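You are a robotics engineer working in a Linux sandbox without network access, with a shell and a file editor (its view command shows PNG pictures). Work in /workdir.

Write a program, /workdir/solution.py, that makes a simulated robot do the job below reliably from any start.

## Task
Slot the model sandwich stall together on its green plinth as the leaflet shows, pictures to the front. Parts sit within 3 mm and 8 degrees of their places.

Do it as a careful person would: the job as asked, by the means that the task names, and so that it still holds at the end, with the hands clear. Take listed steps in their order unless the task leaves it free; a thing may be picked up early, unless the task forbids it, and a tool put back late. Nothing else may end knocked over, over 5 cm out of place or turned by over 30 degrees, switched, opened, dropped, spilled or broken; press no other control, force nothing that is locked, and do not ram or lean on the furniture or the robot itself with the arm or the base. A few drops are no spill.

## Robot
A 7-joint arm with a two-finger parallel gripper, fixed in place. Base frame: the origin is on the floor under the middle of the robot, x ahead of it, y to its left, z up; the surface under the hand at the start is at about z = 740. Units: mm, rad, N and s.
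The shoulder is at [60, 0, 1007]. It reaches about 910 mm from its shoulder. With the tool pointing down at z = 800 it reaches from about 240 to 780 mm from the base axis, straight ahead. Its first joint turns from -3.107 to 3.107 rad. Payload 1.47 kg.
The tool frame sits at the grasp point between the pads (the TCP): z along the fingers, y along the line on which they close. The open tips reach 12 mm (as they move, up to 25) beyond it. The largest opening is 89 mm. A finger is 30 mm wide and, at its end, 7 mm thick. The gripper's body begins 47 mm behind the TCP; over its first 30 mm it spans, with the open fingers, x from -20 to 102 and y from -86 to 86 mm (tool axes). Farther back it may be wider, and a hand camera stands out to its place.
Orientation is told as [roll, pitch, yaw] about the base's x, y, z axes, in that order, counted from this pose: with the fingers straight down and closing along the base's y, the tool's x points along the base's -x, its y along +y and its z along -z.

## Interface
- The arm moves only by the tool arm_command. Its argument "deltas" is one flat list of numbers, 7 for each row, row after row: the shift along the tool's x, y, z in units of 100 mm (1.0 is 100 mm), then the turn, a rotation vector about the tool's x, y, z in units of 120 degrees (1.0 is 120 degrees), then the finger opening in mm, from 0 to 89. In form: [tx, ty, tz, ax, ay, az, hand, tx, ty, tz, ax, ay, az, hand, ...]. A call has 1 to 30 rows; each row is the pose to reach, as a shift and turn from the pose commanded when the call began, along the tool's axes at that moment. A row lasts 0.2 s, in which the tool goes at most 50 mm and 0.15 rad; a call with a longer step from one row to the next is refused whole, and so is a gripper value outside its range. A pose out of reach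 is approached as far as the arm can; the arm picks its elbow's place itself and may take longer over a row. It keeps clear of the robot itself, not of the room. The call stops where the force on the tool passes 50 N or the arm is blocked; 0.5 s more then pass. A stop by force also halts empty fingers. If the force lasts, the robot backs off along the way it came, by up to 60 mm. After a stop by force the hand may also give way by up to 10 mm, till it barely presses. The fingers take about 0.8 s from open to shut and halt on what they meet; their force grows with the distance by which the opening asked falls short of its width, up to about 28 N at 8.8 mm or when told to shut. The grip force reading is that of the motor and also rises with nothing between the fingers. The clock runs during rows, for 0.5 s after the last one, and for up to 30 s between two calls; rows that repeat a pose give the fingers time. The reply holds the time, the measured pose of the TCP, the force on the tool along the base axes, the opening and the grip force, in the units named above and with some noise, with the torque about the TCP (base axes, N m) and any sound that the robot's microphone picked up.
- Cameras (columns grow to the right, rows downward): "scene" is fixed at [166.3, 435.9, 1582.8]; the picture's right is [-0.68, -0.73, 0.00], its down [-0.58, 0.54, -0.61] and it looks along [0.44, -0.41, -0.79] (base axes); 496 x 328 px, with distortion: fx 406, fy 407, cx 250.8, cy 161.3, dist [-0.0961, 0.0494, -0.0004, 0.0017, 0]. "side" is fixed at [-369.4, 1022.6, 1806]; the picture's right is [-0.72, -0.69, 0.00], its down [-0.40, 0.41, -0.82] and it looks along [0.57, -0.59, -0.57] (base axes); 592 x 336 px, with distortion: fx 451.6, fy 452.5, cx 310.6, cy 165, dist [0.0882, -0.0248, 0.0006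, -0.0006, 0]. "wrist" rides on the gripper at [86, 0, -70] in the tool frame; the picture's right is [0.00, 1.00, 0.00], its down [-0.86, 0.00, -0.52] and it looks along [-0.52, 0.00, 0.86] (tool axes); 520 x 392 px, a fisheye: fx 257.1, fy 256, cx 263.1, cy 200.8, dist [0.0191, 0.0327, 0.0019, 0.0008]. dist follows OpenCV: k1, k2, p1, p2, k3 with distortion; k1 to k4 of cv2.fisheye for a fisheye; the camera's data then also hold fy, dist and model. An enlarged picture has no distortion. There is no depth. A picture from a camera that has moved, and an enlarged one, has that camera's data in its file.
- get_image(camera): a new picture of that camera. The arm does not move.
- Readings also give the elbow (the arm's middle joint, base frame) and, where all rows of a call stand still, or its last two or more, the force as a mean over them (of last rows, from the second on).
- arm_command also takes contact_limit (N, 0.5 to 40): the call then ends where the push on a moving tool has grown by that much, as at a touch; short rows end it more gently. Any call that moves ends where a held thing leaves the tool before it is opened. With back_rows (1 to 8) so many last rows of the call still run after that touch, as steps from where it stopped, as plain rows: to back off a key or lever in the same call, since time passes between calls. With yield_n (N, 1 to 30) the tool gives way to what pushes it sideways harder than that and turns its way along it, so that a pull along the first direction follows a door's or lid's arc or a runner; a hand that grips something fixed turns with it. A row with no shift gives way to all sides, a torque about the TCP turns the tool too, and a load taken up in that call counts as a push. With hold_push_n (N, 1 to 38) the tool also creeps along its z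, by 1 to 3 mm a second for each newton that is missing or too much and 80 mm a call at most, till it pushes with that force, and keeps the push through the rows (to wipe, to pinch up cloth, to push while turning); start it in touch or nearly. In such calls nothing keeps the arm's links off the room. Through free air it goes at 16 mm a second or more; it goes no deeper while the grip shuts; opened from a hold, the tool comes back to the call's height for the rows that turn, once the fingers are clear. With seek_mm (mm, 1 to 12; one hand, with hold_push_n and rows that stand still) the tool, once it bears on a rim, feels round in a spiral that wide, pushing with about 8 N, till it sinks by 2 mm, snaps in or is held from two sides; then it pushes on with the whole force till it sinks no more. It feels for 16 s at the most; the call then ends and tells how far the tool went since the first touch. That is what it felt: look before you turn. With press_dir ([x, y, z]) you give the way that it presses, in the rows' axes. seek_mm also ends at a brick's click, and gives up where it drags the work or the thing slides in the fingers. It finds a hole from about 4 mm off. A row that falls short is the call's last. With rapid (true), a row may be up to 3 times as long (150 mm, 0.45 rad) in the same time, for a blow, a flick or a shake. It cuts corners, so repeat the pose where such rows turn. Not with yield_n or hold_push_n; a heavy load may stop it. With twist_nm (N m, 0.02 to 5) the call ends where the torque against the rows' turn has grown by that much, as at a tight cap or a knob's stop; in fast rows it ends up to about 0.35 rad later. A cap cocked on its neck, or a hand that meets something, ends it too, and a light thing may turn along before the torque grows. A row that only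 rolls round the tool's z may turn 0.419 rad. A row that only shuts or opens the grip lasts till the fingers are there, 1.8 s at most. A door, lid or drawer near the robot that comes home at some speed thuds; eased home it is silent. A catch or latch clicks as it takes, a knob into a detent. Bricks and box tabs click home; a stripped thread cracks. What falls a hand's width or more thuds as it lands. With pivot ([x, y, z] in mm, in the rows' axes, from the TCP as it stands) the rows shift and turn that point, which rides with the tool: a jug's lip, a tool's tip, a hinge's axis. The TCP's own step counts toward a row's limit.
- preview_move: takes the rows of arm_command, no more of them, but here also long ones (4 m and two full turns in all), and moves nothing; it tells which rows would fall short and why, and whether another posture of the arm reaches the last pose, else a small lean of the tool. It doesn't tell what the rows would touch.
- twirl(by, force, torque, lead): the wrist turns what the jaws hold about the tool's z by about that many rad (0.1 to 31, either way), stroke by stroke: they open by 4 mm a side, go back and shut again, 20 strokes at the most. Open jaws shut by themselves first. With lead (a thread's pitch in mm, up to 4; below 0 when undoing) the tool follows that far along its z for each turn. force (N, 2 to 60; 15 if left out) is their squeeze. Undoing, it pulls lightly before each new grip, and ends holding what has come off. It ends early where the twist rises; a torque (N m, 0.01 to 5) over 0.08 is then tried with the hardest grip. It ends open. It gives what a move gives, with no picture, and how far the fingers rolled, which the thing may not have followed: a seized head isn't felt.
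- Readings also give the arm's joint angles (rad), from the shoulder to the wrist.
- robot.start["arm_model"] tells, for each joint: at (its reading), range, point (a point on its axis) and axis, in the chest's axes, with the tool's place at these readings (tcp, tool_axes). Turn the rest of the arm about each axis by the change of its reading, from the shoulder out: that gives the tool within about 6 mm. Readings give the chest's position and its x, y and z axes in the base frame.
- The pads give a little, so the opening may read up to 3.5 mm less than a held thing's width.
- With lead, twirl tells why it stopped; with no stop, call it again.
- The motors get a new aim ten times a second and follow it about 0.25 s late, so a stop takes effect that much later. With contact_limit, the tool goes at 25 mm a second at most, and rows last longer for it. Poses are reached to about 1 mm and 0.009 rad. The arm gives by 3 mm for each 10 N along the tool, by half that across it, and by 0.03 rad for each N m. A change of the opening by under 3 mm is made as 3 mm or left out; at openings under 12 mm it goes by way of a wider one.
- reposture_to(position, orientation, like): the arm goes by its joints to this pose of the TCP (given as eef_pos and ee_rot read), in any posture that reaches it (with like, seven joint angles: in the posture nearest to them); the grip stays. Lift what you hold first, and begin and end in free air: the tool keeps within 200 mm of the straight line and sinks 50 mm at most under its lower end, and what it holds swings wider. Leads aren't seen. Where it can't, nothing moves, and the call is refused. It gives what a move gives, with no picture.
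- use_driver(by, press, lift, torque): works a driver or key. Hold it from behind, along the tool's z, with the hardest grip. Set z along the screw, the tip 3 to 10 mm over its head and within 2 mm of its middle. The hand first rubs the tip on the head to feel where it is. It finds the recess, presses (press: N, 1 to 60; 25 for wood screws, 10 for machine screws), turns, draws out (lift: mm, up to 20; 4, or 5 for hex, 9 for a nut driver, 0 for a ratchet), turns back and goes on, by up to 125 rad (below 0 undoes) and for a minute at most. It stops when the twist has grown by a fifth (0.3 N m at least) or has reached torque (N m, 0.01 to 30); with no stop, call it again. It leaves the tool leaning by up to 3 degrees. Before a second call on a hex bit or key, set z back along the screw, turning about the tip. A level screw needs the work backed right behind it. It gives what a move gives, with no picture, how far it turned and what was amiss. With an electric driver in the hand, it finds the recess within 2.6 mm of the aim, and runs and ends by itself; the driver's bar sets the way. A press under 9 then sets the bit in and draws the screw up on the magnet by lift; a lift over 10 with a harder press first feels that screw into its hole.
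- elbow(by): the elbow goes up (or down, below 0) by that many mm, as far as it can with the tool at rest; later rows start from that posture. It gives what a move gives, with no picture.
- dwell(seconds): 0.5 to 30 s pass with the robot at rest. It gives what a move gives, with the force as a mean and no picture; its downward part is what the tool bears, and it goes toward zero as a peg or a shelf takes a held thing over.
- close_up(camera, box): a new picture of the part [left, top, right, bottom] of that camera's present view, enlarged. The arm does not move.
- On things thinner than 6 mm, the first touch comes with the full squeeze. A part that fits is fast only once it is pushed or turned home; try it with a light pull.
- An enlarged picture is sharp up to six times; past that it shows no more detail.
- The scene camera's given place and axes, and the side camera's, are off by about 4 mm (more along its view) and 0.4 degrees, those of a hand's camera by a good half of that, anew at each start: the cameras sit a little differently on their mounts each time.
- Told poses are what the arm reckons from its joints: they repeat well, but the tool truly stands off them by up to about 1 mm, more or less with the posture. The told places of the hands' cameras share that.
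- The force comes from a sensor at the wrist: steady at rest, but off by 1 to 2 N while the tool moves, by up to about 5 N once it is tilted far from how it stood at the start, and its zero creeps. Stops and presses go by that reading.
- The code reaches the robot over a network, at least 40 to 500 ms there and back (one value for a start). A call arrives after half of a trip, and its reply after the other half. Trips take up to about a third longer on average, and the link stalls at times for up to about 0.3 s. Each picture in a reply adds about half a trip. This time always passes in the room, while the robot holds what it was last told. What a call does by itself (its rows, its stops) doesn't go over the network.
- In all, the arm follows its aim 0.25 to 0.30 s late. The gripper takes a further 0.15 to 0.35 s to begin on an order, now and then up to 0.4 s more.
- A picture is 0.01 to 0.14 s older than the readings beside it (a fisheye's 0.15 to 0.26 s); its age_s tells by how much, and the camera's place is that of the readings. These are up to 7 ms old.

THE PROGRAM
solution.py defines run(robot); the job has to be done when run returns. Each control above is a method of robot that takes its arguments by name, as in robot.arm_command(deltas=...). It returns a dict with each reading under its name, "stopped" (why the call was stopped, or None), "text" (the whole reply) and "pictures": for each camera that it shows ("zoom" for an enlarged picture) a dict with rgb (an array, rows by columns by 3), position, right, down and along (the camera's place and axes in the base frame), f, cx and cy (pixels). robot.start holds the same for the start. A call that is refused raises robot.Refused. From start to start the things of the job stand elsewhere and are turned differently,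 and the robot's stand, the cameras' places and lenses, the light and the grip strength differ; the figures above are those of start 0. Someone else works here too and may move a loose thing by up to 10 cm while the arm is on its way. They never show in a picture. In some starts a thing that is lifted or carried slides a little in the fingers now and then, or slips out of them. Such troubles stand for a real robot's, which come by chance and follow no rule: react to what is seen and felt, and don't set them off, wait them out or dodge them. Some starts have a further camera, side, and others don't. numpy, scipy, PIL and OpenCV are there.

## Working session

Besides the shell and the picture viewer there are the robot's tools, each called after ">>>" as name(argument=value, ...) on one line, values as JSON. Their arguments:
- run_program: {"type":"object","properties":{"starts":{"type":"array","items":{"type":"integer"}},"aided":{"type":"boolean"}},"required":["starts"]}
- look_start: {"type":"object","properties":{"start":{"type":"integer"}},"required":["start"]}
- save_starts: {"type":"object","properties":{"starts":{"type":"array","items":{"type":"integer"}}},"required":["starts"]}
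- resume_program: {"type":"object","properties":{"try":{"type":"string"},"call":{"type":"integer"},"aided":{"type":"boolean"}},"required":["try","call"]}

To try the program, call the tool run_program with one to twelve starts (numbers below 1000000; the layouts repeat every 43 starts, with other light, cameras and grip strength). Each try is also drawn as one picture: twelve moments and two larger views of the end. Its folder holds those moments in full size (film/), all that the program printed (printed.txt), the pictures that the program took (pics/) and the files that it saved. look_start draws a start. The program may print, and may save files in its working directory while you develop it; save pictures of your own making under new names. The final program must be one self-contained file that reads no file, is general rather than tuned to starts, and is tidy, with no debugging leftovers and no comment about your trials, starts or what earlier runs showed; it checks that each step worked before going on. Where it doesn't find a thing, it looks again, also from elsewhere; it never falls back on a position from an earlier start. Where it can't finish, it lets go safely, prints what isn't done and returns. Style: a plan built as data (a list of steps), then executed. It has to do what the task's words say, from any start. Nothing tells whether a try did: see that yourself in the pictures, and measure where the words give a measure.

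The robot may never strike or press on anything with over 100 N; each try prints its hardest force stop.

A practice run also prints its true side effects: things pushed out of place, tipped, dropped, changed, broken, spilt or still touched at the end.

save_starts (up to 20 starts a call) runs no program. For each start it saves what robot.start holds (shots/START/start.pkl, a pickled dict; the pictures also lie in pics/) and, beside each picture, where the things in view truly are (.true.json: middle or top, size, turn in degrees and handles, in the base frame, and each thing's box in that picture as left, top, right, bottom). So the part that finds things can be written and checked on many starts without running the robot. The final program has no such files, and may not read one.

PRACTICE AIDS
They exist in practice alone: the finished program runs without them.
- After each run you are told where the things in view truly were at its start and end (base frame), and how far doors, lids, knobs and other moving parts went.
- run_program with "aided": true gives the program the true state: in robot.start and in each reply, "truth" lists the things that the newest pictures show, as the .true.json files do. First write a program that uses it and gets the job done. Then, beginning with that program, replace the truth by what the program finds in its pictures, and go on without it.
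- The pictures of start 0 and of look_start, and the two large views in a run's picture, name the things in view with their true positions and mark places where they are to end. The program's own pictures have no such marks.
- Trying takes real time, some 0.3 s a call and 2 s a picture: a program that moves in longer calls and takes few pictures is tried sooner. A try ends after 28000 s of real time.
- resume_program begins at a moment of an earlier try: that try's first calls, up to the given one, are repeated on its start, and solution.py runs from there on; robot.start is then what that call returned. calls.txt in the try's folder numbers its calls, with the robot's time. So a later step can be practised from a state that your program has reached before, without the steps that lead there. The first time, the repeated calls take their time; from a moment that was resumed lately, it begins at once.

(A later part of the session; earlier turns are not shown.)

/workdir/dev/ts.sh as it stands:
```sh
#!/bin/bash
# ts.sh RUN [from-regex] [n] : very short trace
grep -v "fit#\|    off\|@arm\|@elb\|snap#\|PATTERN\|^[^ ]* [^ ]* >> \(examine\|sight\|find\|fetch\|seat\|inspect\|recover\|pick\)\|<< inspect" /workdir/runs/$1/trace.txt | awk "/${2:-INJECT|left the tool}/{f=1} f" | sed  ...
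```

>>> run_program(starts=[294,242,246,248,249,250,254,257,217,225,240,256])

```text
start 294: the program ran to its end; ended at 796 s after 347 calls; force stops 0; side effects: none; picture: runs/054_start294/film.png
truly, at the start (base frame, mm): stall back wall middle [735.0, 215.0, 788.0], turned -90.0 degrees; stall side wall middle [650.0, 255.0, 791.0], turned -90.0 degrees; stall side wall middle [735.0, -225.0, 791.0], turned -90.0 degrees; dotted stall panel middle [650.0, -185.0, 770.0], turned -90.0 degrees; model chalkboard middle [565.0, -130.0, 771.0], turned -90.0 degrees; dark tree half middle [735.0, -150.0, 787.0], turned -90.0 degrees; stall counter middle [730.0, -60.0, 769.0], turned -90.0 degrees; striped stall roof middle [729.0, 67.0, 774.0], turned -90.0 degrees; stall sign middle [565.0, 215.0, 767.0], turned -90.0 degrees; pale tree half middle [650.0, 175.0, 780.0], turned -90.0 degrees; model table middle [443.0, -203.0, 758.0], turned -70.0 degrees; model parasol middle [772.0, -262.0, 765.0], turned -114.0 degrees
truly, at the end (base frame, mm): stall back wall middle [645.0, 54.0, 804.0], turned -89.0 degrees; stall side wall middle [621.0, 100.0, 807.0], turned -179.0 degrees; stall side wall middle [622.0, 7.0, 807.0], turned 1.0 degrees; dotted stall panel middle [598.0, 54.0, 786.0], turned -90.0 degrees; model chalkboard middle [557.0, 91.0, 787.0], turned -90.0 degrees; dark tree half middle [629.0, -52.0, 803.0], turned -90.0 degrees; stall counter middle [598.0, 54.0, 807.0], turned -90.0 degrees; striped stall roof middle [618.0, 54.0, 848.0], turned -89.0 degrees; stall sign middle [619.0, 54.0, 870.0], turned -89.0 degrees; pale tree half middle [629.0, -53.0, 808.0], turned 1.0 degrees; model table middle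 [570.0, -45.0, 780.0], turned 160.0 degrees; model parasol middle [570.0, -44.0, 818.0], turned 131.0 degrees; stall plinth middle [600.0, 14.0, 764.0], turned -89.0 degrees; stall parts board middle [645.0, 15.0, 756.0], turned -90.0 degrees; stall leaflet middle [904.0, -2.0, 873.0], turned -88.0 degrees
The stall is complete.
calls 347 time 795.6 pics 110 cpu 203

start 242: the program ran to its end; ended at 618 s after 264 calls; force stops 0; side effects: none; picture: runs/054_start242/film.png
truly, at the start (base frame, mm): stall back wall middle [685.0, 315.0, 788.0], turned -90.0 degrees; stall side wall middle [600.0, 355.0, 791.0], turned -90.0 degrees; stall side wall middle [685.0, -125.0, 791.0], turned -90.0 degrees; dotted stall panel middle [600.0, -85.0, 770.0], turned -90.0 degrees; model chalkboard middle [515.0, -30.0, 771.0], turned -90.0 degrees; dark tree half middle [685.0, -50.0, 787.0], turned -90.0 degrees; stall counter middle [680.0, 40.0, 769.0], turned -90.0 degrees; striped stall roof middle [679.0, 167.0, 774.0], turned -90.0 degrees; stall sign middle [515.0, 315.0, 767.0], turned -90.0 degrees; pale tree half middle [600.0, 275.0, 780.0], turned -90.0 degrees; model table middle [515.0, -80.0, 764.0], turned -90.0 degrees; model parasol middle [517.0, -161.0, 765.0], turned -117.0 degrees; stall plinth middle [550.0, 115.0, 764.0], turned -90.0 degrees; stall parts board middle [595.0, 115.0, 756.0], turned -90.0 degrees
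truly, at the end (base frame, mm): stall back wall middle [595.0, 154.0, 804.0], turned -90.0 degrees; stall side wall middle [572.0, 201.0, 807.0], turned 180.0 degrees; stall side wall middle [572.0, 108.0, 807.0], turned 0.0 degrees; dotted stall panel middle [548.0, 154.0, 786.0], turned -90.0 degrees; model chalkboard middle [508.0, 192.0, 787.0], turned -91.0 degrees; dark tree half middle [578.0, 48.0, 803.0], turned -90.0 degrees; stall counter middle [548.0, 154.0, 807.0], turned -90.0 degrees; striped stall roof middle [567.0, 155.0, 848.0], turned -90.0 degrees; stall sign middle [567.0, 154.0, 870.0], turned -90.0 degrees; pale tree half middle [578.0, 48.0, 808.0], turned 0.0 degrees; model table middle [519.0, 56.0, 780.0], turned 0.0 degrees; model parasol middle [520.0, 56.0, 818.0], turned -141.0 degrees; stall plinth middle [550.0, 114.0, 764.0], turned -90.0 degrees; stall parts board middle [595.0, 115.0, 756.0], turned -90.0 degrees; stall leaflet middle [846.0, 55.0, 873.0], turned -88.0 degrees
The stall is complete.
calls 264 time 617.8 pics 84 cpu 126

start 246: the program ran to its end; ended at 651 s after 267 calls; force stops 0; side effects: none; picture: runs/054_start246/film.png
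truly, at the start (base frame, mm): stall back wall middle [735.0, 315.0, 788.0], turned -90.0 degrees; stall side wall middle [650.0, 355.0, 791.0], turned -90.0 degrees; stall side wall middle [735.0, -125.0, 791.0], turned -90.0 degrees; dotted stall panel middle [650.0, -85.0, 770.0], turned -90.0 degrees; model chalkboard middle [565.0, -30.0, 771.0], turned -90.0 degrees; dark tree half middle [735.0, -50.0, 787.0], turned -90.0 degrees; stall counter middle [730.0, 40.0, 769.0], turned -90.0 degrees; striped stall roof middle [729.0, 167.0, 774.0], turned -90.0 degrees; stall sign middle [565.0, 315.0, 767.0], turned -90.0 degrees; pale tree half middle [650.0, 275.0, 780.0], turned -90.0 degrees; model table middle [565.0, -80.0, 764.0], turned -90.0 degrees; model parasol middle [586.0, -163.0, 765.0], turned -52.0 degrees; stall plinth middle [600.0, 115.0, 764.0], turned -90.0 degrees; stall parts board middle [645.0, 115.0, 756.0], turned -90.0 degrees
truly, at the end (base frame, mm): stall back wall middle [645.0, 155.0, 804.0], turned -90.0 degrees; stall side wall middle [622.0, 202.0, 807.0], turned -179.0 degrees; stall side wall middle [622.0, 109.0, 807.0], turned 1.0 degrees; dotted stall panel middle [598.0, 155.0, 786.0], turned -90.0 degrees; model chalkboard middle [558.0, 193.0, 787.0], turned -90.0 degrees; dark tree half middle [628.0, 49.0, 803.0], turned -90.0 degrees; stall counter middle [599.0, 155.0, 807.0], turned -90.0 degrees; striped stall roof middle [618.0, 155.0, 848.0], turned -90.0 degrees; stall sign middle [619.0, 155.0, 870.0], turned -90.0 degrees; pale tree half middle [628.0, 49.0, 808.0], turned 1.0 degrees; model table middle [569.0, 57.0, 780.0], turned 0.0 degrees; model parasol middle [569.0, 56.0, 818.0], turned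 -33.0 degrees; stall plinth middle [600.0, 115.0, 764.0], turned -90.0 degrees; stall parts board middle [645.0, 115.0, 756.0], turned -90.0 degrees; stall leaflet middle [907.0, 42.0, 873.0], turned -86.0 degrees
The stall is complete.
calls 267 time 650.6 pics 86 cpu 136

start 248: the program ran to its end; ended at 684 s after 282 calls; force stops 0; side effects: none; picture: runs/054_start248/film.png
truly, at the start (base frame, mm): stall back wall middle [685.0, 315.0, 788.0], turned -90.0 degrees; stall side wall middle [600.0, 355.0, 791.0], turned -90.0 degrees; stall side wall middle [685.0, -125.0, 791.0], turned -90.0 degrees; dotted stall panel middle [600.0, -85.0, 770.0], turned -90.0 degrees; model chalkboard middle [515.0, -30.0, 771.0], turned -90.0 degrees; dark tree half middle [685.0, -50.0, 787.0], turned -90.0 degrees; stall counter middle [680.0, 40.0, 769.0], turned -90.0 degrees; striped stall roof middle [679.0, 167.0, 774.0], turned -90.0 degrees; stall sign middle [515.0, 315.0, 767.0], turned -90.0 degrees; pale tree half middle [600.0, 275.0, 780.0], turned -90.0 degrees; model table middle [515.0, -80.0, 764.0], turned -90.0 degrees; model parasol middle [379.0, -182.0, 772.0], turned 102.0 degrees; stall plinth middle [550.0, 115.0, 764.0], turned -90.0 degrees; stall parts board middle [595.0, 115.0, 756.0], turned -90.0 degrees; blue napkin middle [594.0, -357.0, 764.0], its own corners [[649.0, -301.0, 779.0], [585.0, -311.0, 753.0], [542.0, -460.0, 773.0], [672.0, -385.0, 754.0]], 25% lying open
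truly, at the end (base frame, mm): stall back wall middle [595.0, 155.0, 804.0], turned -90.0 degrees; stall side wall middle [571.0, 201.0, 807.0], turned -180.0 degrees; stall side wall middle [571.0, 109.0, 807.0], turned 0.0 degrees; dotted stall panel middle [548.0, 155.0, 786.0], turned -90.0 degrees; model chalkboard middle [508.0, 193.0, 787.0], turned -90.0 degrees; dark tree half middle [578.0, 49.0, 803.0], turned -90.0 degrees; stall counter middle [548.0, 155.0, 807.0], turned -90.0 degrees; striped stall roof middle [567.0, 155.0, 848.0], turned -90.0 degrees; stall sign middle [567.0, 156.0, 870.0], turned -90.0 degrees; pale tree half middle [578.0, 48.0, 808.0], turned 0.0 degrees; model table middle [520.0, 56.0, 780.0], turned 15.0 degrees; model parasol middle [519.0, 57.0, 818.0], turned 164.0 degrees; stall plinth middle [550.0, 115.0, 764.0], turned -90.0 degrees; stall parts board middle [595.0, 115.0, 756.0], turned -90.0 degrees; stall leaflet middle [850.0, 92.0, 873.0], turned -90.0 degrees
The stall is complete.
calls 282 time 684.2 pics 91 cpu 142

start 249: the program ran to its end; ended at 576 s after 251 calls; force stops 0; side effects: none; picture: runs/054_start249/film.png
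truly, at the start (base frame, mm): stall back wall middle [735.0, 315.0, 788.0], turned -90.0 degrees; stall side wall middle [650.0, 355.0, 791.0], turned -90.0 degrees; stall side wall middle [735.0, -125.0, 791.0], turned -90.0 degrees; dotted stall panel middle [650.0, -85.0, 770.0], turned -90.0 degrees; model chalkboard middle [565.0, -30.0, 771.0], turned -90.0 degrees; dark tree half middle [735.0, -50.0, 787.0], turned -90.0 degrees; stall counter middle [730.0, 40.0, 769.0], turned -90.0 degrees; striped stall roof middle [729.0, 167.0, 774.0], turned -90.0 degrees; stall sign middle [565.0, 315.0, 767.0], turned -90.0 degrees; pale tree half middle [650.0, 275.0, 780.0], turned -90.0 degrees; model table middle [565.0, -80.0, 764.0], turned -90.0 degrees; model parasol middle [542.0, -163.0, 765.0], turned 107.0 degrees; stall plinth middle [600.0, 115.0, 764.0], turned -90.0 degrees
truly, at the end (base frame, mm): stall back wall middle [645.0, 154.0, 804.0], turned -90.0 degrees; stall side wall middle [622.0, 201.0, 807.0], turned -180.0 degrees; stall side wall middle [622.0, 108.0, 807.0], turned 0.0 degrees; dotted stall panel middle [598.0, 154.0, 786.0], turned -90.0 degrees; model chalkboard middle [558.0, 192.0, 787.0], turned -90.0 degrees; dark tree half middle [628.0, 48.0, 803.0], turned -90.0 degrees; stall counter middle [598.0, 154.0, 807.0], turned -90.0 degrees; striped stall roof middle [618.0, 155.0, 848.0], turned -90.0 degrees; stall sign middle [618.0, 155.0, 870.0], turned -90.0 degrees; pale tree half middle [628.0, 48.0, 808.0], turned 0.0 degrees; model table middle [569.0, 57.0, 780.0], turned 0.0 degrees; model parasol middle [569.0, 58.0, 818.0], turned 37.0 degrees; stall plinth middle [600.0, 115.0, 764.0], turned -90.0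 degrees; stall parts board middle [645.0, 115.0, 756.0], turned -90.0 degrees; stall leaflet middle [906.0, 119.0, 873.0], turned -89.0 degrees
The stall is complete.
calls 251 time 576.3 pics 83 cpu 124

start 250: the program ran to its end; ended at 1265 s after 474 calls; force stops 0; side effects: none; picture: runs/054_start250/film.png
truly, at the start (base frame, mm): stall back wall middle [735.0, 365.0, 788.0], turned -90.0 degrees; stall side wall middle [650.0, 405.0, 791.0], turned -90.0 degrees; stall side wall middle [735.0, -75.0, 791.0], turned -90.0 degrees; dotted stall panel middle [650.0, -35.0, 770.0], turned -90.0 degrees; model chalkboard middle [565.0, 20.0, 771.0], turned -90.0 degrees; dark tree half middle [735.0, 0.0, 787.0], turned -90.0 degrees; stall counter middle [730.0, 90.0, 769.0], turned -90.0 degrees; striped stall roof middle [729.0, 217.0, 774.0], turned -90.0 degrees; stall sign middle [565.0, 365.0, 767.0], turned -90.0 degrees; pale tree half middle [650.0, 325.0, 780.0], turned -90.0 degrees; model table middle [565.0, -30.0, 764.0], turned -90.0 degrees; model parasol middle [552.0, -203.0, 772.0], turned -114.0 degrees; stall plinth middle [600.0, 165.0, 764.0], turned -90.0 degrees; stall parts board middle [645.0, 165.0, 756.0], turned -90.0 degrees
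truly, at the end (base frame, mm): stall back wall middle [645.0, 203.0, 804.0], turned -90.0 degrees; stall side wall middle [621.0, 249.0, 807.0], turned -180.0 degrees; stall side wall middle [622.0, 157.0, 807.0], turned 0.0 degrees; dotted stall panel middle [598.0, 203.0, 786.0], turned -90.0 degrees; model chalkboard middle [558.0, 241.0, 787.0], turned -90.0 degrees; dark tree half middle [628.0, 96.0, 803.0], turned -90.0 degrees; stall counter middle [598.0, 203.0, 807.0], turned -90.0 degrees; striped stall roof middle [617.0, 203.0, 848.0], turned -89.0 degrees; stall sign middle [617.0, 203.0, 870.0], turned -89.0 degrees; pale tree half middle [628.0, 96.0, 808.0], turned 0.0 degrees; model table middle [569.0, 104.0, 780.0], turned -21.0 degrees; model parasol middle [570.0, 105.0, 818.0], turned -178.0 degrees; stall plinth middle [600.0, 163.0, 764.0], turned -90.0 degrees; stall parts board middle [645.0, 165.0, 756.0], turned -90.0 degrees; stall leaflet middle [907.0, 183.0, 873.0], turned -91.0 degrees
Trouble: the roof has slipped out.
Trouble: the arm stopped on its way (stopped in row 11: the held thing left the tool; the commanded pose is now the measured one).
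The stall is complete.
calls 474 time 1265.2 pics 143 cpu 380

start 254: the program ran to its end; ended at 761 s after 347 calls; force stops 0; side effects: none; picture: runs/054_start254/film.png
truly, at the start (base frame, mm): stall back wall middle [685.0, 315.0, 788.0], turned -90.0 degrees; stall side wall middle [600.0, 355.0, 791.0], turned -90.0 degrees; stall side wall middle [685.0, -125.0, 791.0], turned -90.0 degrees; dotted stall panel middle [600.0, -85.0, 770.0], turned -90.0 degrees; model chalkboard middle [515.0, -30.0, 771.0], turned -90.0 degrees; dark tree half middle [685.0, -50.0, 787.0], turned -90.0 degrees; stall counter middle [680.0, 40.0, 769.0], turned -90.0 degrees; striped stall roof middle [679.0, 167.0, 774.0], turned -90.0 degrees; stall sign middle [515.0, 315.0, 767.0], turned -90.0 degrees; pale tree half middle [600.0, 275.0, 780.0], turned -90.0 degrees; model table middle [384.0, 21.0, 758.0], turned 160.0 degrees; model parasol middle [515.0, -138.0, 783.0], turned -90.0 degrees; stall plinth middle [550.0, 115.0, 764.0], turned -90.0 degrees; stall parts board middle [595.0, 115.0, 756.0], turned -90.0 degrees
truly, at the end (base frame, mm): stall back wall middle [595.0, 154.0, 804.0], turned -90.0 degrees; stall side wall middle [571.0, 200.0, 807.0], turned 180.0 degrees; stall side wall middle [572.0, 108.0, 807.0], turned 0.0 degrees; dotted stall panel middle [548.0, 154.0, 786.0], turned -90.0 degrees; model chalkboard middle [508.0, 192.0, 787.0], turned -90.0 degrees; dark tree half middle [578.0, 48.0, 803.0], turned -90.0 degrees; stall counter middle [548.0, 154.0, 807.0], turned -90.0 degrees; striped stall roof middle [567.0, 154.0, 848.0], turned -90.0 degrees; stall sign middle [567.0, 154.0, 870.0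], turned -90.0 degrees; pale tree half middle [578.0, 48.0, 808.0], turned 0.0 degrees; model table middle [519.0, 56.0, 780.0], turned -8.0 degrees; model parasol middle [519.0, 57.0, 818.0], turned -60.0 degrees; stall plinth middle [550.0, 114.0, 764.0], turned -90.0 degrees; stall parts board middle [595.0, 115.0, 756.0], turned -90.0 degrees; stall leaflet middle [851.0, 159.0, 873.0], turned -88.0 degrees
The stall is complete.
calls 347 time 761.1 pics 97 cpu 149

start 257: the program ran to its end; ended at 889 s after 368 calls; force stops 0; side effects: none; picture: runs/054_start257/film.png
truly, at the start (base frame, mm): stall back wall middle [735.0, 215.0, 788.0], turned -90.0 degrees; stall side wall middle [650.0, 255.0, 791.0], turned -90.0 degrees; stall side wall middle [735.0, -225.0, 791.0], turned -90.0 degrees; dotted stall panel middle [650.0, -185.0, 770.0], turned -90.0 degrees; model chalkboard middle [565.0, -130.0, 771.0], turned -90.0 degrees; dark tree half middle [735.0, -150.0, 787.0], turned -90.0 degrees; stall counter middle [730.0, -60.0, 769.0], turned -90.0 degrees; striped stall roof middle [729.0, 67.0, 774.0], turned -90.0 degrees; stall sign middle [565.0, 215.0, 767.0], turned -90.0 degrees; pale tree half middle [650.0, 175.0, 780.0], turned -90.0 degrees; model table middle [430.0, -209.0, 758.0], turned 39.0 degrees; model parasol middle [536.0, -440.0, 772.0], turned 29.0 degrees; stall plinth middle [600.0, 15.0, 764.0], turned -90.0 degrees; stall parts board middle [645.0, 15.0, 756.0], turned -90.0 degrees
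truly, at the end (base frame, mm): stall back wall middle [645.0, 54.0, 804.0], turned -90.0 degrees; stall side wall middle [622.0, 101.0, 807.0], turned 180.0 degrees; stall side wall middle [622.0, 8.0, 807.0], turned 0.0 degrees; dotted stall panel middle [598.0, 54.0, 786.0], turned -90.0 degrees; model chalkboard middle [558.0, 93.0, 787.0], turned -91.0 degrees; dark tree half middle [628.0, -52.0, 803.0], turned -90.0 degrees; stall counter middle [599.0, 54.0, 807.0], turned -90.0 degrees; striped stall roof middle [618.0, 54.0, 848.0], turned -90.0 degrees; stall sign middle [619.0, 54.0, 870.0], turned -90.0 degrees; pale tree half middle [628.0, -52.0, 808.0], turned -1.0 degrees; model table middle [570.0, -44.0, 780.0], turned 105.0 degrees; model parasol middle [569.0, -43.0, 818.0], turned -16.0 degrees; stall plinth middle [600.0, 15.0, 764.0], turned -90.0 degrees; stall parts board middle [645.0, 15.0, 756.0], turned -90.0 degrees; stall leaflet middle [902.0, 83.0, 873.0], turned -93.0 degrees
The stall is complete.
calls 368 time 889.2 pics 110 cpu 183

start 217: the program ran to its end; ended at 681 s after 298 calls; force stops 0; side effects: none; picture: runs/054_start217/film.png
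truly, at the start (base frame, mm): stall back wall middle [685.0, 265.0, 788.0], turned -90.0 degrees; stall side wall middle [600.0, 305.0, 791.0], turned -90.0 degrees; stall side wall middle [685.0, -175.0, 791.0], turned -90.0 degrees; dotted stall panel middle [600.0, -135.0, 770.0], turned -90.0 degrees; model chalkboard middle [515.0, -80.0, 771.0], turned -90.0 degrees; dark tree half middle [685.0, -100.0, 787.0], turned -90.0 degrees; stall counter middle [680.0, -10.0, 769.0], turned -90.0 degrees; striped stall roof middle [679.0, 117.0, 774.0], turned -90.0 degrees; stall sign middle [515.0, 265.0, 767.0], turned -90.0 degrees; pale tree half middle [600.0, 225.0, 780.0], turned -90.0 degrees; model table middle [515.0, -130.0, 764.0], turned -90.0 degrees; model parasol middle [515.0, -188.0, 783.0], turned -90.0 degrees; stall plinth middle [550.0, 65.0, 764.0], turned -90.0 degrees; stall parts board middle [595.0, 65.0, 756.0], turned -90.0 degrees
truly, at the end (base frame, mm): stall back wall middle [595.0, 105.0, 804.0], turned -90.0 degrees; stall side wall middle [572.0, 151.0, 807.0], turned 180.0 degrees; stall side wall middle [572.0, 58.0, 807.0], turned 0.0 degrees; dotted stall panel middle [548.0, 105.0, 786.0], turned -90.0 degrees; model chalkboard middle [508.0, 143.0, 787.0], turned -91.0 degrees; dark tree half middle [578.0, -1.0, 803.0], turned -90.0 degrees; stall counter middle [549.0, 105.0, 807.0], turned -90.0 degrees; striped stall roof middle [568.0, 104.0, 848.0], turned -90.0 degrees; stall sign middle [569.0, 104.0, 870.0], turned -90.0 degrees; pale tree half middle [578.0, -1.0, 808.0], turned 0.0 degrees; model table middle [519.0, 7.0, 780.0], turned 0.0 degrees; model parasol middle [518.0, 7.0, 818.0], turned 15.0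 degrees; stall plinth middle [550.0, 65.0, 764.0], turned -90.0 degrees; stall parts board middle [595.0, 65.0, 756.0], turned -90.0 degrees; stall leaflet middle [861.0, 67.0, 873.0], turned -93.0 degrees
Trouble: the arm stopped on its way (stopped in row 5: the held thing left the tool; the commanded pose is now the measured one).
The stall is complete.
calls 298 time 681.1 pics 88 cpu 136

start 225: the program ran to its end; ended at 612 s after 243 calls; force stops 0; side effects: none; picture: runs/054_start225/film.png
truly, at the start (base frame, mm): stall back wall middle [735.0, 265.0, 788.0], turned -90.0 degrees; stall side wall middle [650.0, 305.0, 791.0], turned -90.0 degrees; stall side wall middle [735.0, -175.0, 791.0], turned -90.0 degrees; dotted stall panel middle [650.0, -135.0, 770.0], turned -90.0 degrees; model chalkboard middle [565.0, -80.0, 771.0], turned -90.0 degrees; dark tree half middle [735.0, -100.0, 787.0], turned -90.0 degrees; stall counter middle [730.0, -10.0, 769.0], turned -90.0 degrees; striped stall roof middle [729.0, 117.0, 774.0], turned -90.0 degrees; stall sign middle [565.0, 265.0, 767.0], turned -90.0 degrees; pale tree half middle [650.0, 225.0, 780.0], turned -90.0 degrees; model table middle [565.0, -130.0, 764.0], turned -90.0 degrees; model parasol middle [565.0, -188.0, 783.0], turned -90.0 degrees; stall plinth middle [600.0, 65.0, 764.0], turned -90.0 degrees
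truly, at the end (base frame, mm): stall back wall middle [645.0, 105.0, 804.0], turned -90.0 degrees; stall side wall middle [621.0, 152.0, 807.0], turned 180.0 degrees; stall side wall middle [621.0, 59.0, 807.0], turned 0.0 degrees; dotted stall panel middle [598.0, 105.0, 786.0], turned -90.0 degrees; model chalkboard middle [558.0, 143.0, 787.0], turned -90.0 degrees; dark tree half middle [628.0, -1.0, 803.0], turned -90.0 degrees; stall counter middle [597.0, 104.0, 807.0], turned -90.0 degrees; striped stall roof middle [617.0, 105.0, 848.0], turned -90.0 degrees; stall sign middle [618.0, 105.0, 870.0], turned -90.0 degrees; pale tree half middle [627.0, -1.0, 808.0], turned 0.0 degrees; model table middle [569.0, 8.0, 780.0], turned 0.0 degrees; model parasol middle [569.0, 7.0, 818.0], turned -60.0 degrees; stall plinth middle [600.0, 65.0, 764.0], turned -90.0 degrees; stall parts board middle [645.0, 65.0, 756.0], turned -90.0 degrees; stall leaflet middle [903.0, 46.0, 873.0], turned -90.0 degrees
The stall is complete.
calls 243 time 612.0 pics 76 cpu 110

start 240: the program ran to its end; ended at 643 s after 263 calls; force stops 0; side effects: none; picture: runs/054_start240/film.png
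truly, at the start (base frame, mm): stall back wall middle [685.0, 365.0, 788.0], turned -90.0 degrees; stall side wall middle [600.0, 405.0, 791.0], turned -90.0 degrees; stall side wall middle [685.0, -75.0, 791.0], turned -90.0 degrees; dotted stall panel middle [600.0, -35.0, 770.0], turned -90.0 degrees; model chalkboard middle [515.0, 20.0, 771.0], turned -90.0 degrees; dark tree half middle [685.0, 0.0, 787.0], turned -90.0 degrees; stall counter middle [680.0, 90.0, 769.0], turned -90.0 degrees; striped stall roof middle [679.0, 217.0, 774.0], turned -90.0 degrees; stall sign middle [515.0, 365.0, 767.0], turned -90.0 degrees; pale tree half middle [600.0, 325.0, 780.0], turned -90.0 degrees; model table middle [515.0, -30.0, 764.0], turned -90.0 degrees; model parasol middle [515.0, -88.0, 783.0], turned -90.0 degrees; stall plinth middle [550.0, 165.0, 764.0], turned -90.0 degrees; stall parts board middle [595.0, 165.0, 756.0], turned -90.0 degrees
truly, at the end (base frame, mm): stall back wall middle [595.0, 205.0, 804.0], turned -90.0 degrees; stall side wall middle [572.0, 252.0, 807.0], turned -180.0 degrees; stall side wall middle [572.0, 159.0, 807.0], turned 0.0 degrees; dotted stall panel middle [548.0, 205.0, 786.0], turned -90.0 degrees; model chalkboard middle [508.0, 243.0, 787.0], turned -90.0 degrees; dark tree half middle [578.0, 99.0, 803.0], turned -90.0 degrees; stall counter middle [548.0, 205.0, 807.0], turned -90.0 degrees; striped stall roof middle [568.0, 205.0, 848.0], turned -90.0 degrees; stall sign middle [569.0, 205.0, 870.0], turned -90.0 degrees; pale tree half middle [578.0, 99.0, 808.0], turned 0.0 degrees; model table middle [519.0, 107.0, 780.0], turned 0.0 degrees; model parasol middle [520.0, 108.0, 818.0], turned -60.0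 degrees; stall plinth middle [550.0, 165.0, 764.0], turned -90.0 degrees; stall parts board middle [595.0, 165.0, 756.0], turned -90.0 degrees; stall leaflet middle [853.0, 197.0, 873.0], turned -91.0 degrees
Trouble: the arm stopped on its way (stopped in row 4: the held thing left the tool; the commanded pose is now the measured one).
The stall is complete.
calls 263 time 642.6 pics 80 cpu 124

start 256: the program ran to its end; ended at 663 s after 269 calls; force stops 0; side effects: none; picture: runs/054_start256/film.png
truly, at the start (base frame, mm): stall back wall middle [735.0, 365.0, 788.0], turned -90.0 degrees; stall side wall middle [650.0, 405.0, 791.0], turned -90.0 degrees; stall side wall middle [735.0, -75.0, 791.0], turned -90.0 degrees; dotted stall panel middle [650.0, -35.0, 770.0], turned -90.0 degrees; model chalkboard middle [565.0, 20.0, 771.0], turned -90.0 degrees; dark tree half middle [735.0, 0.0, 787.0], turned -90.0 degrees; stall counter middle [730.0, 90.0, 769.0], turned -90.0 degrees; striped stall roof middle [729.0, 217.0, 774.0], turned -90.0 degrees; stall sign middle [565.0, 365.0, 767.0], turned -90.0 degrees; pale tree half middle [650.0, 325.0, 780.0], turned -90.0 degrees; model table middle [565.0, -30.0, 764.0], turned -90.0 degrees; model parasol middle [565.0, -88.0, 783.0], turned -90.0 degrees; stall plinth middle [600.0, 165.0, 764.0], turned -90.0 degrees; stall parts board middle [645.0, 165.0, 756.0], turned -90.0 degrees
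truly, at the end (base frame, mm): stall back wall middle [645.0, 205.0, 804.0], turned -90.0 degrees; stall side wall middle [622.0, 251.0, 807.0], turned -180.0 degrees; stall side wall middle [622.0, 159.0, 807.0], turned 0.0 degrees; dotted stall panel middle [598.0, 205.0, 786.0], turned -90.0 degrees; model chalkboard middle [558.0, 243.0, 787.0], turned -90.0 degrees; dark tree half middle [628.0, 99.0, 803.0], turned -90.0 degrees; stall counter middle [598.0, 205.0, 807.0], turned -90.0 degrees; striped stall roof middle [618.0, 205.0, 848.0], turned -90.0 degrees; stall sign middle [618.0, 205.0, 870.0], turned -90.0 degrees; pale tree half middle [628.0, 99.0, 808.0], turned 1.0 degrees; model table middle [568.0, 107.0, 780.0], turned 15.0 degrees; model parasol middle [568.0, 106.0, 818.0], turned -60.0 degrees; stall plinth middle [600.0, 165.0, 764.0], turned -90.0 degrees; stall parts board middle [645.0, 165.0, 756.0], turned -90.0 degrees; stall leaflet middle [921.0, 138.0, 873.0], turned -90.0 degrees
The stall is complete.
calls 269 time 662.4 pics 84 cpu 121
```

```bash
cd /workdir; for d in runs/054_*; do echo $(basename $d) "str:" $(grep -A400 ">> straighten" $d/trace.txt | grep -c "<< straighten True") $(grep ">> straighten" $d/trace.txt | awk '{print $1,$5}' | tr '\n' ' ') "| stops:" $(awk '/>> seat/{n=$5} /off!/{c[n]++} END{for(k in c) if(c[k]>2) printf "%s=%d ",k,c[k]}' $d/trace.txt) "| nudges" $(grep -c ">> nudge" $d/trace.txt); done; W=130 dev/ts.sh 054_start250 "slipped out" 45
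```

```text
054_start217 str: 0 | stops: | nudges 0
054_start225 str: 0 | stops: | nudges 0
054_start240 str: 0 [262 back | stops: | nudges 0
054_start242 str: 0 | stops: | nudges 0
054_start246 str: 0 [266 back | stops: | nudges 0
054_start248 str: 1 [179 dark | stops: | nudges 0
054_start249 str: 0 | stops: | nudges 0
054_start250 str: 0 | stops: sign=8 dotted=3 | nudges 0
054_start254 str: 2 [104 left [242 dark | stops: dark=11 | nudges 0
054_start256 str: 0 | stops: | nudges 0
054_start257 str: 2 [226 dark [237 dark [248 back [367 back | stops: back=4 | nudges 0
054_start294 str: 1 [236 dark [247 back | stops: sign=4 | nudges 0
[163 359] PRINT Trouble: the roof has slipped out.
[172 387] << examine (([728.95, 217.92, 755.46]), (0.63), ([670.88, 178.34, 790.82])) cpu 26.7
[177 419] << examine (([616.17, 203.47, 771.46]), (0.95), ([616.5 , 203.79, 846.29])) cpu 12.0
[177 419] << find (([616.5 , 203.79, 846.29]), 180, [(([ 642., -295.]), 74), (([ 639., -367.]), 42)]) cpu 38.7
[188 468] << fetch (([-48., -1., -28., 166., -0., -69.]), 57.5, T) cpu 16.8
[188 468] >> put_down roof
[194 482] let go: off [ 0.58 0. -0.14 0.11 -3.25 0.34]
[201 502] << examine (([407.93, 163.47, 739.46]), (0.89), ([431.09, 203.1 , 750.47])) cpu 7.3
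[202 502] << find (([431.09, 203.1 , 750.47]), 180, [(([ 642., -295.]), 74), (([ 639., -367.]), 42)]) cpu 7.4
[213 562] << fetch (([-48., -1., -28., 166., -0., -69.]), 57.5, T) cpu 39.7
[213 562] >> put_down roof
[219 579] let go: off [ 0.74 0.01 -0.24 0.16 0.18 -0. ]
[226 602] << examine (([409.71, 163.96, 739.46]), (0.91), ([410.54, 205.38, 745.87])) cpu 8.9
[227 602] << find (([410.54, 205.38, 745.87]), 9, [(([ 642., -295.]), 74), (([ 639., -367.]), 42)]) cpu 9.0
[234 625] << fetch (([-0., 0., 30., 0., -0., 0.]), 13, F) cpu 1.2
[239 637] let go: off [-0. 0.46 0.16 0.27 0.11 0.24]
[241 642] << seat (True, ('left wall', 'right wall'), (-40, 17.5, 74), ([0., 0., 0.])) cpu 2.9
[241 642] >> check roof
[250 657] << fetch (([-0., 0., 37., 0., -0., 0.]), 3, F) cpu 1.5
[251 661] PRINT Trouble: the arm stopped on its way (stopped in row 11: the held thing left the tool; the commanded pose is now th
[259 685] << examine (([564.67, 365.55, 755.46]), (0.2), ([566.82, 337.73, 776.79])) cpu 18.1
[266 724] << examine (([616.93, 203.47, 771.46]), 0.39, ([617.39, 198.2 , 865.65])) cpu 19.1
[274 767] << examine (([562.39, 309.74, 756.96]), (0.83), ([560.39, 308.02, 757.93])) cpu 5.5
[275 767] << find (([560.39, 308.02, 757.93]), 90, [(([ 642., -295.]), 74), (([ 639., -367.]), 42)]) cpu 57.7
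[287 805] << fetch (([-27., 32., 16., -86., -30., 30.]), 32, T) cpu 5.3
[301 838] let go: off [ 0.7 -0.79 0.09 -0.26 0.14 -0.22]
[303 842] << seat (True, ('board',), (200, 5, 0), ([ 0., 90., 0.])) cpu 6.2
[307 853] << examine (([649.72, -39.1 , 755.46]), 0.85, ([650. , -39.49, 774.7 ])) cpu 5.9
[308 853] << find (([650. , -39.49, 774.7 ]), 90, [(([ 642., -295.]), 74), (([ 639., -367.]), 42)]) cpu 6.1
[322 906] << fetch (([-13., -0., 31., -76., -0., 163.]), 3, F) cpu 13.3
[361 964] let go: off [ 0.39 0.83 1.26 -0.03 -0.02 -0.13]
[363 968] << seat (True, ('roof',), (-40, 17.5, 87.5), ([0., 0., 0.])) cpu 3.6
[363 968] >> check sign
[372 992] << fetch (([-0., 0., 61., 0., -0., 0.]), 3, F) cpu 3.4
[377 1001] let go: off [-0.19 -0.33 1.16 -0.03 -0.12 -0.13]
[379 1006] << seat (True, ('plinth',), (66, 28, 0), ([0., 0., 0.])) cpu 2.0
[379 1006] >> check dark tree
[388 1030] << fetch (([ 21., -0., 67., 0., -0., 180.]), 3, F) cpu 3.8
[395 1053] let go: off [-0.36 0.08 -0.03 -0.26 0.15 -0.02]
[397 1058] << seat (True, ('dark tree',), (66, 28, 0), ([0., 0., 0.])) cpu 3.6
[397 1058] >> check pale tree
[405 1073] << fetch (([ 0., -0., 37., 0., -0., 180.]), 34, F) cpu 1.7
[411 1089] let go: off [-0.16 0.3 -0.08 0.26 0.35 0.22]
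[413 1094] << seat (True, ('plinth',), (58, -31, 0), ([0., 0., 0.])) cpu 2.5
[413 1094] >> check table
```

```bash
cd /workdir && cat build.sh && ./build.sh final && wc -l solution.py && awk 'length>108' solution.py | wc -l && python3 -m pyflakes solution.py 2>&1 | head; grep -n -i -E "truth|open\(|pickle|start ?[0-9]+|trial|debug|\.save|imwrite" solution.py | head -20
```

```text
#!/bin/bash
# ./build.sh [final | extra.py]
cd /workdir; cat src/[0-9]*.py > solution.py
if [ "$1" != final ]; then [ -n "$1" ] && cat "$1" >> solution.py; cat dev/wrap.py >> solution.py; fi
python3 -c "import ast;ast.parse(open('/workdir/solution.py').read())" && wc -l solution.py
2307 solution.py
2307 solution.py
0
python3.13: No module named pyflakes
2118:            trials = AIMS[np.argsort(-chance)[:200]]
2119:            best = trials[np.argmax(window(trials[:, None], step.play) @ chance)]
```

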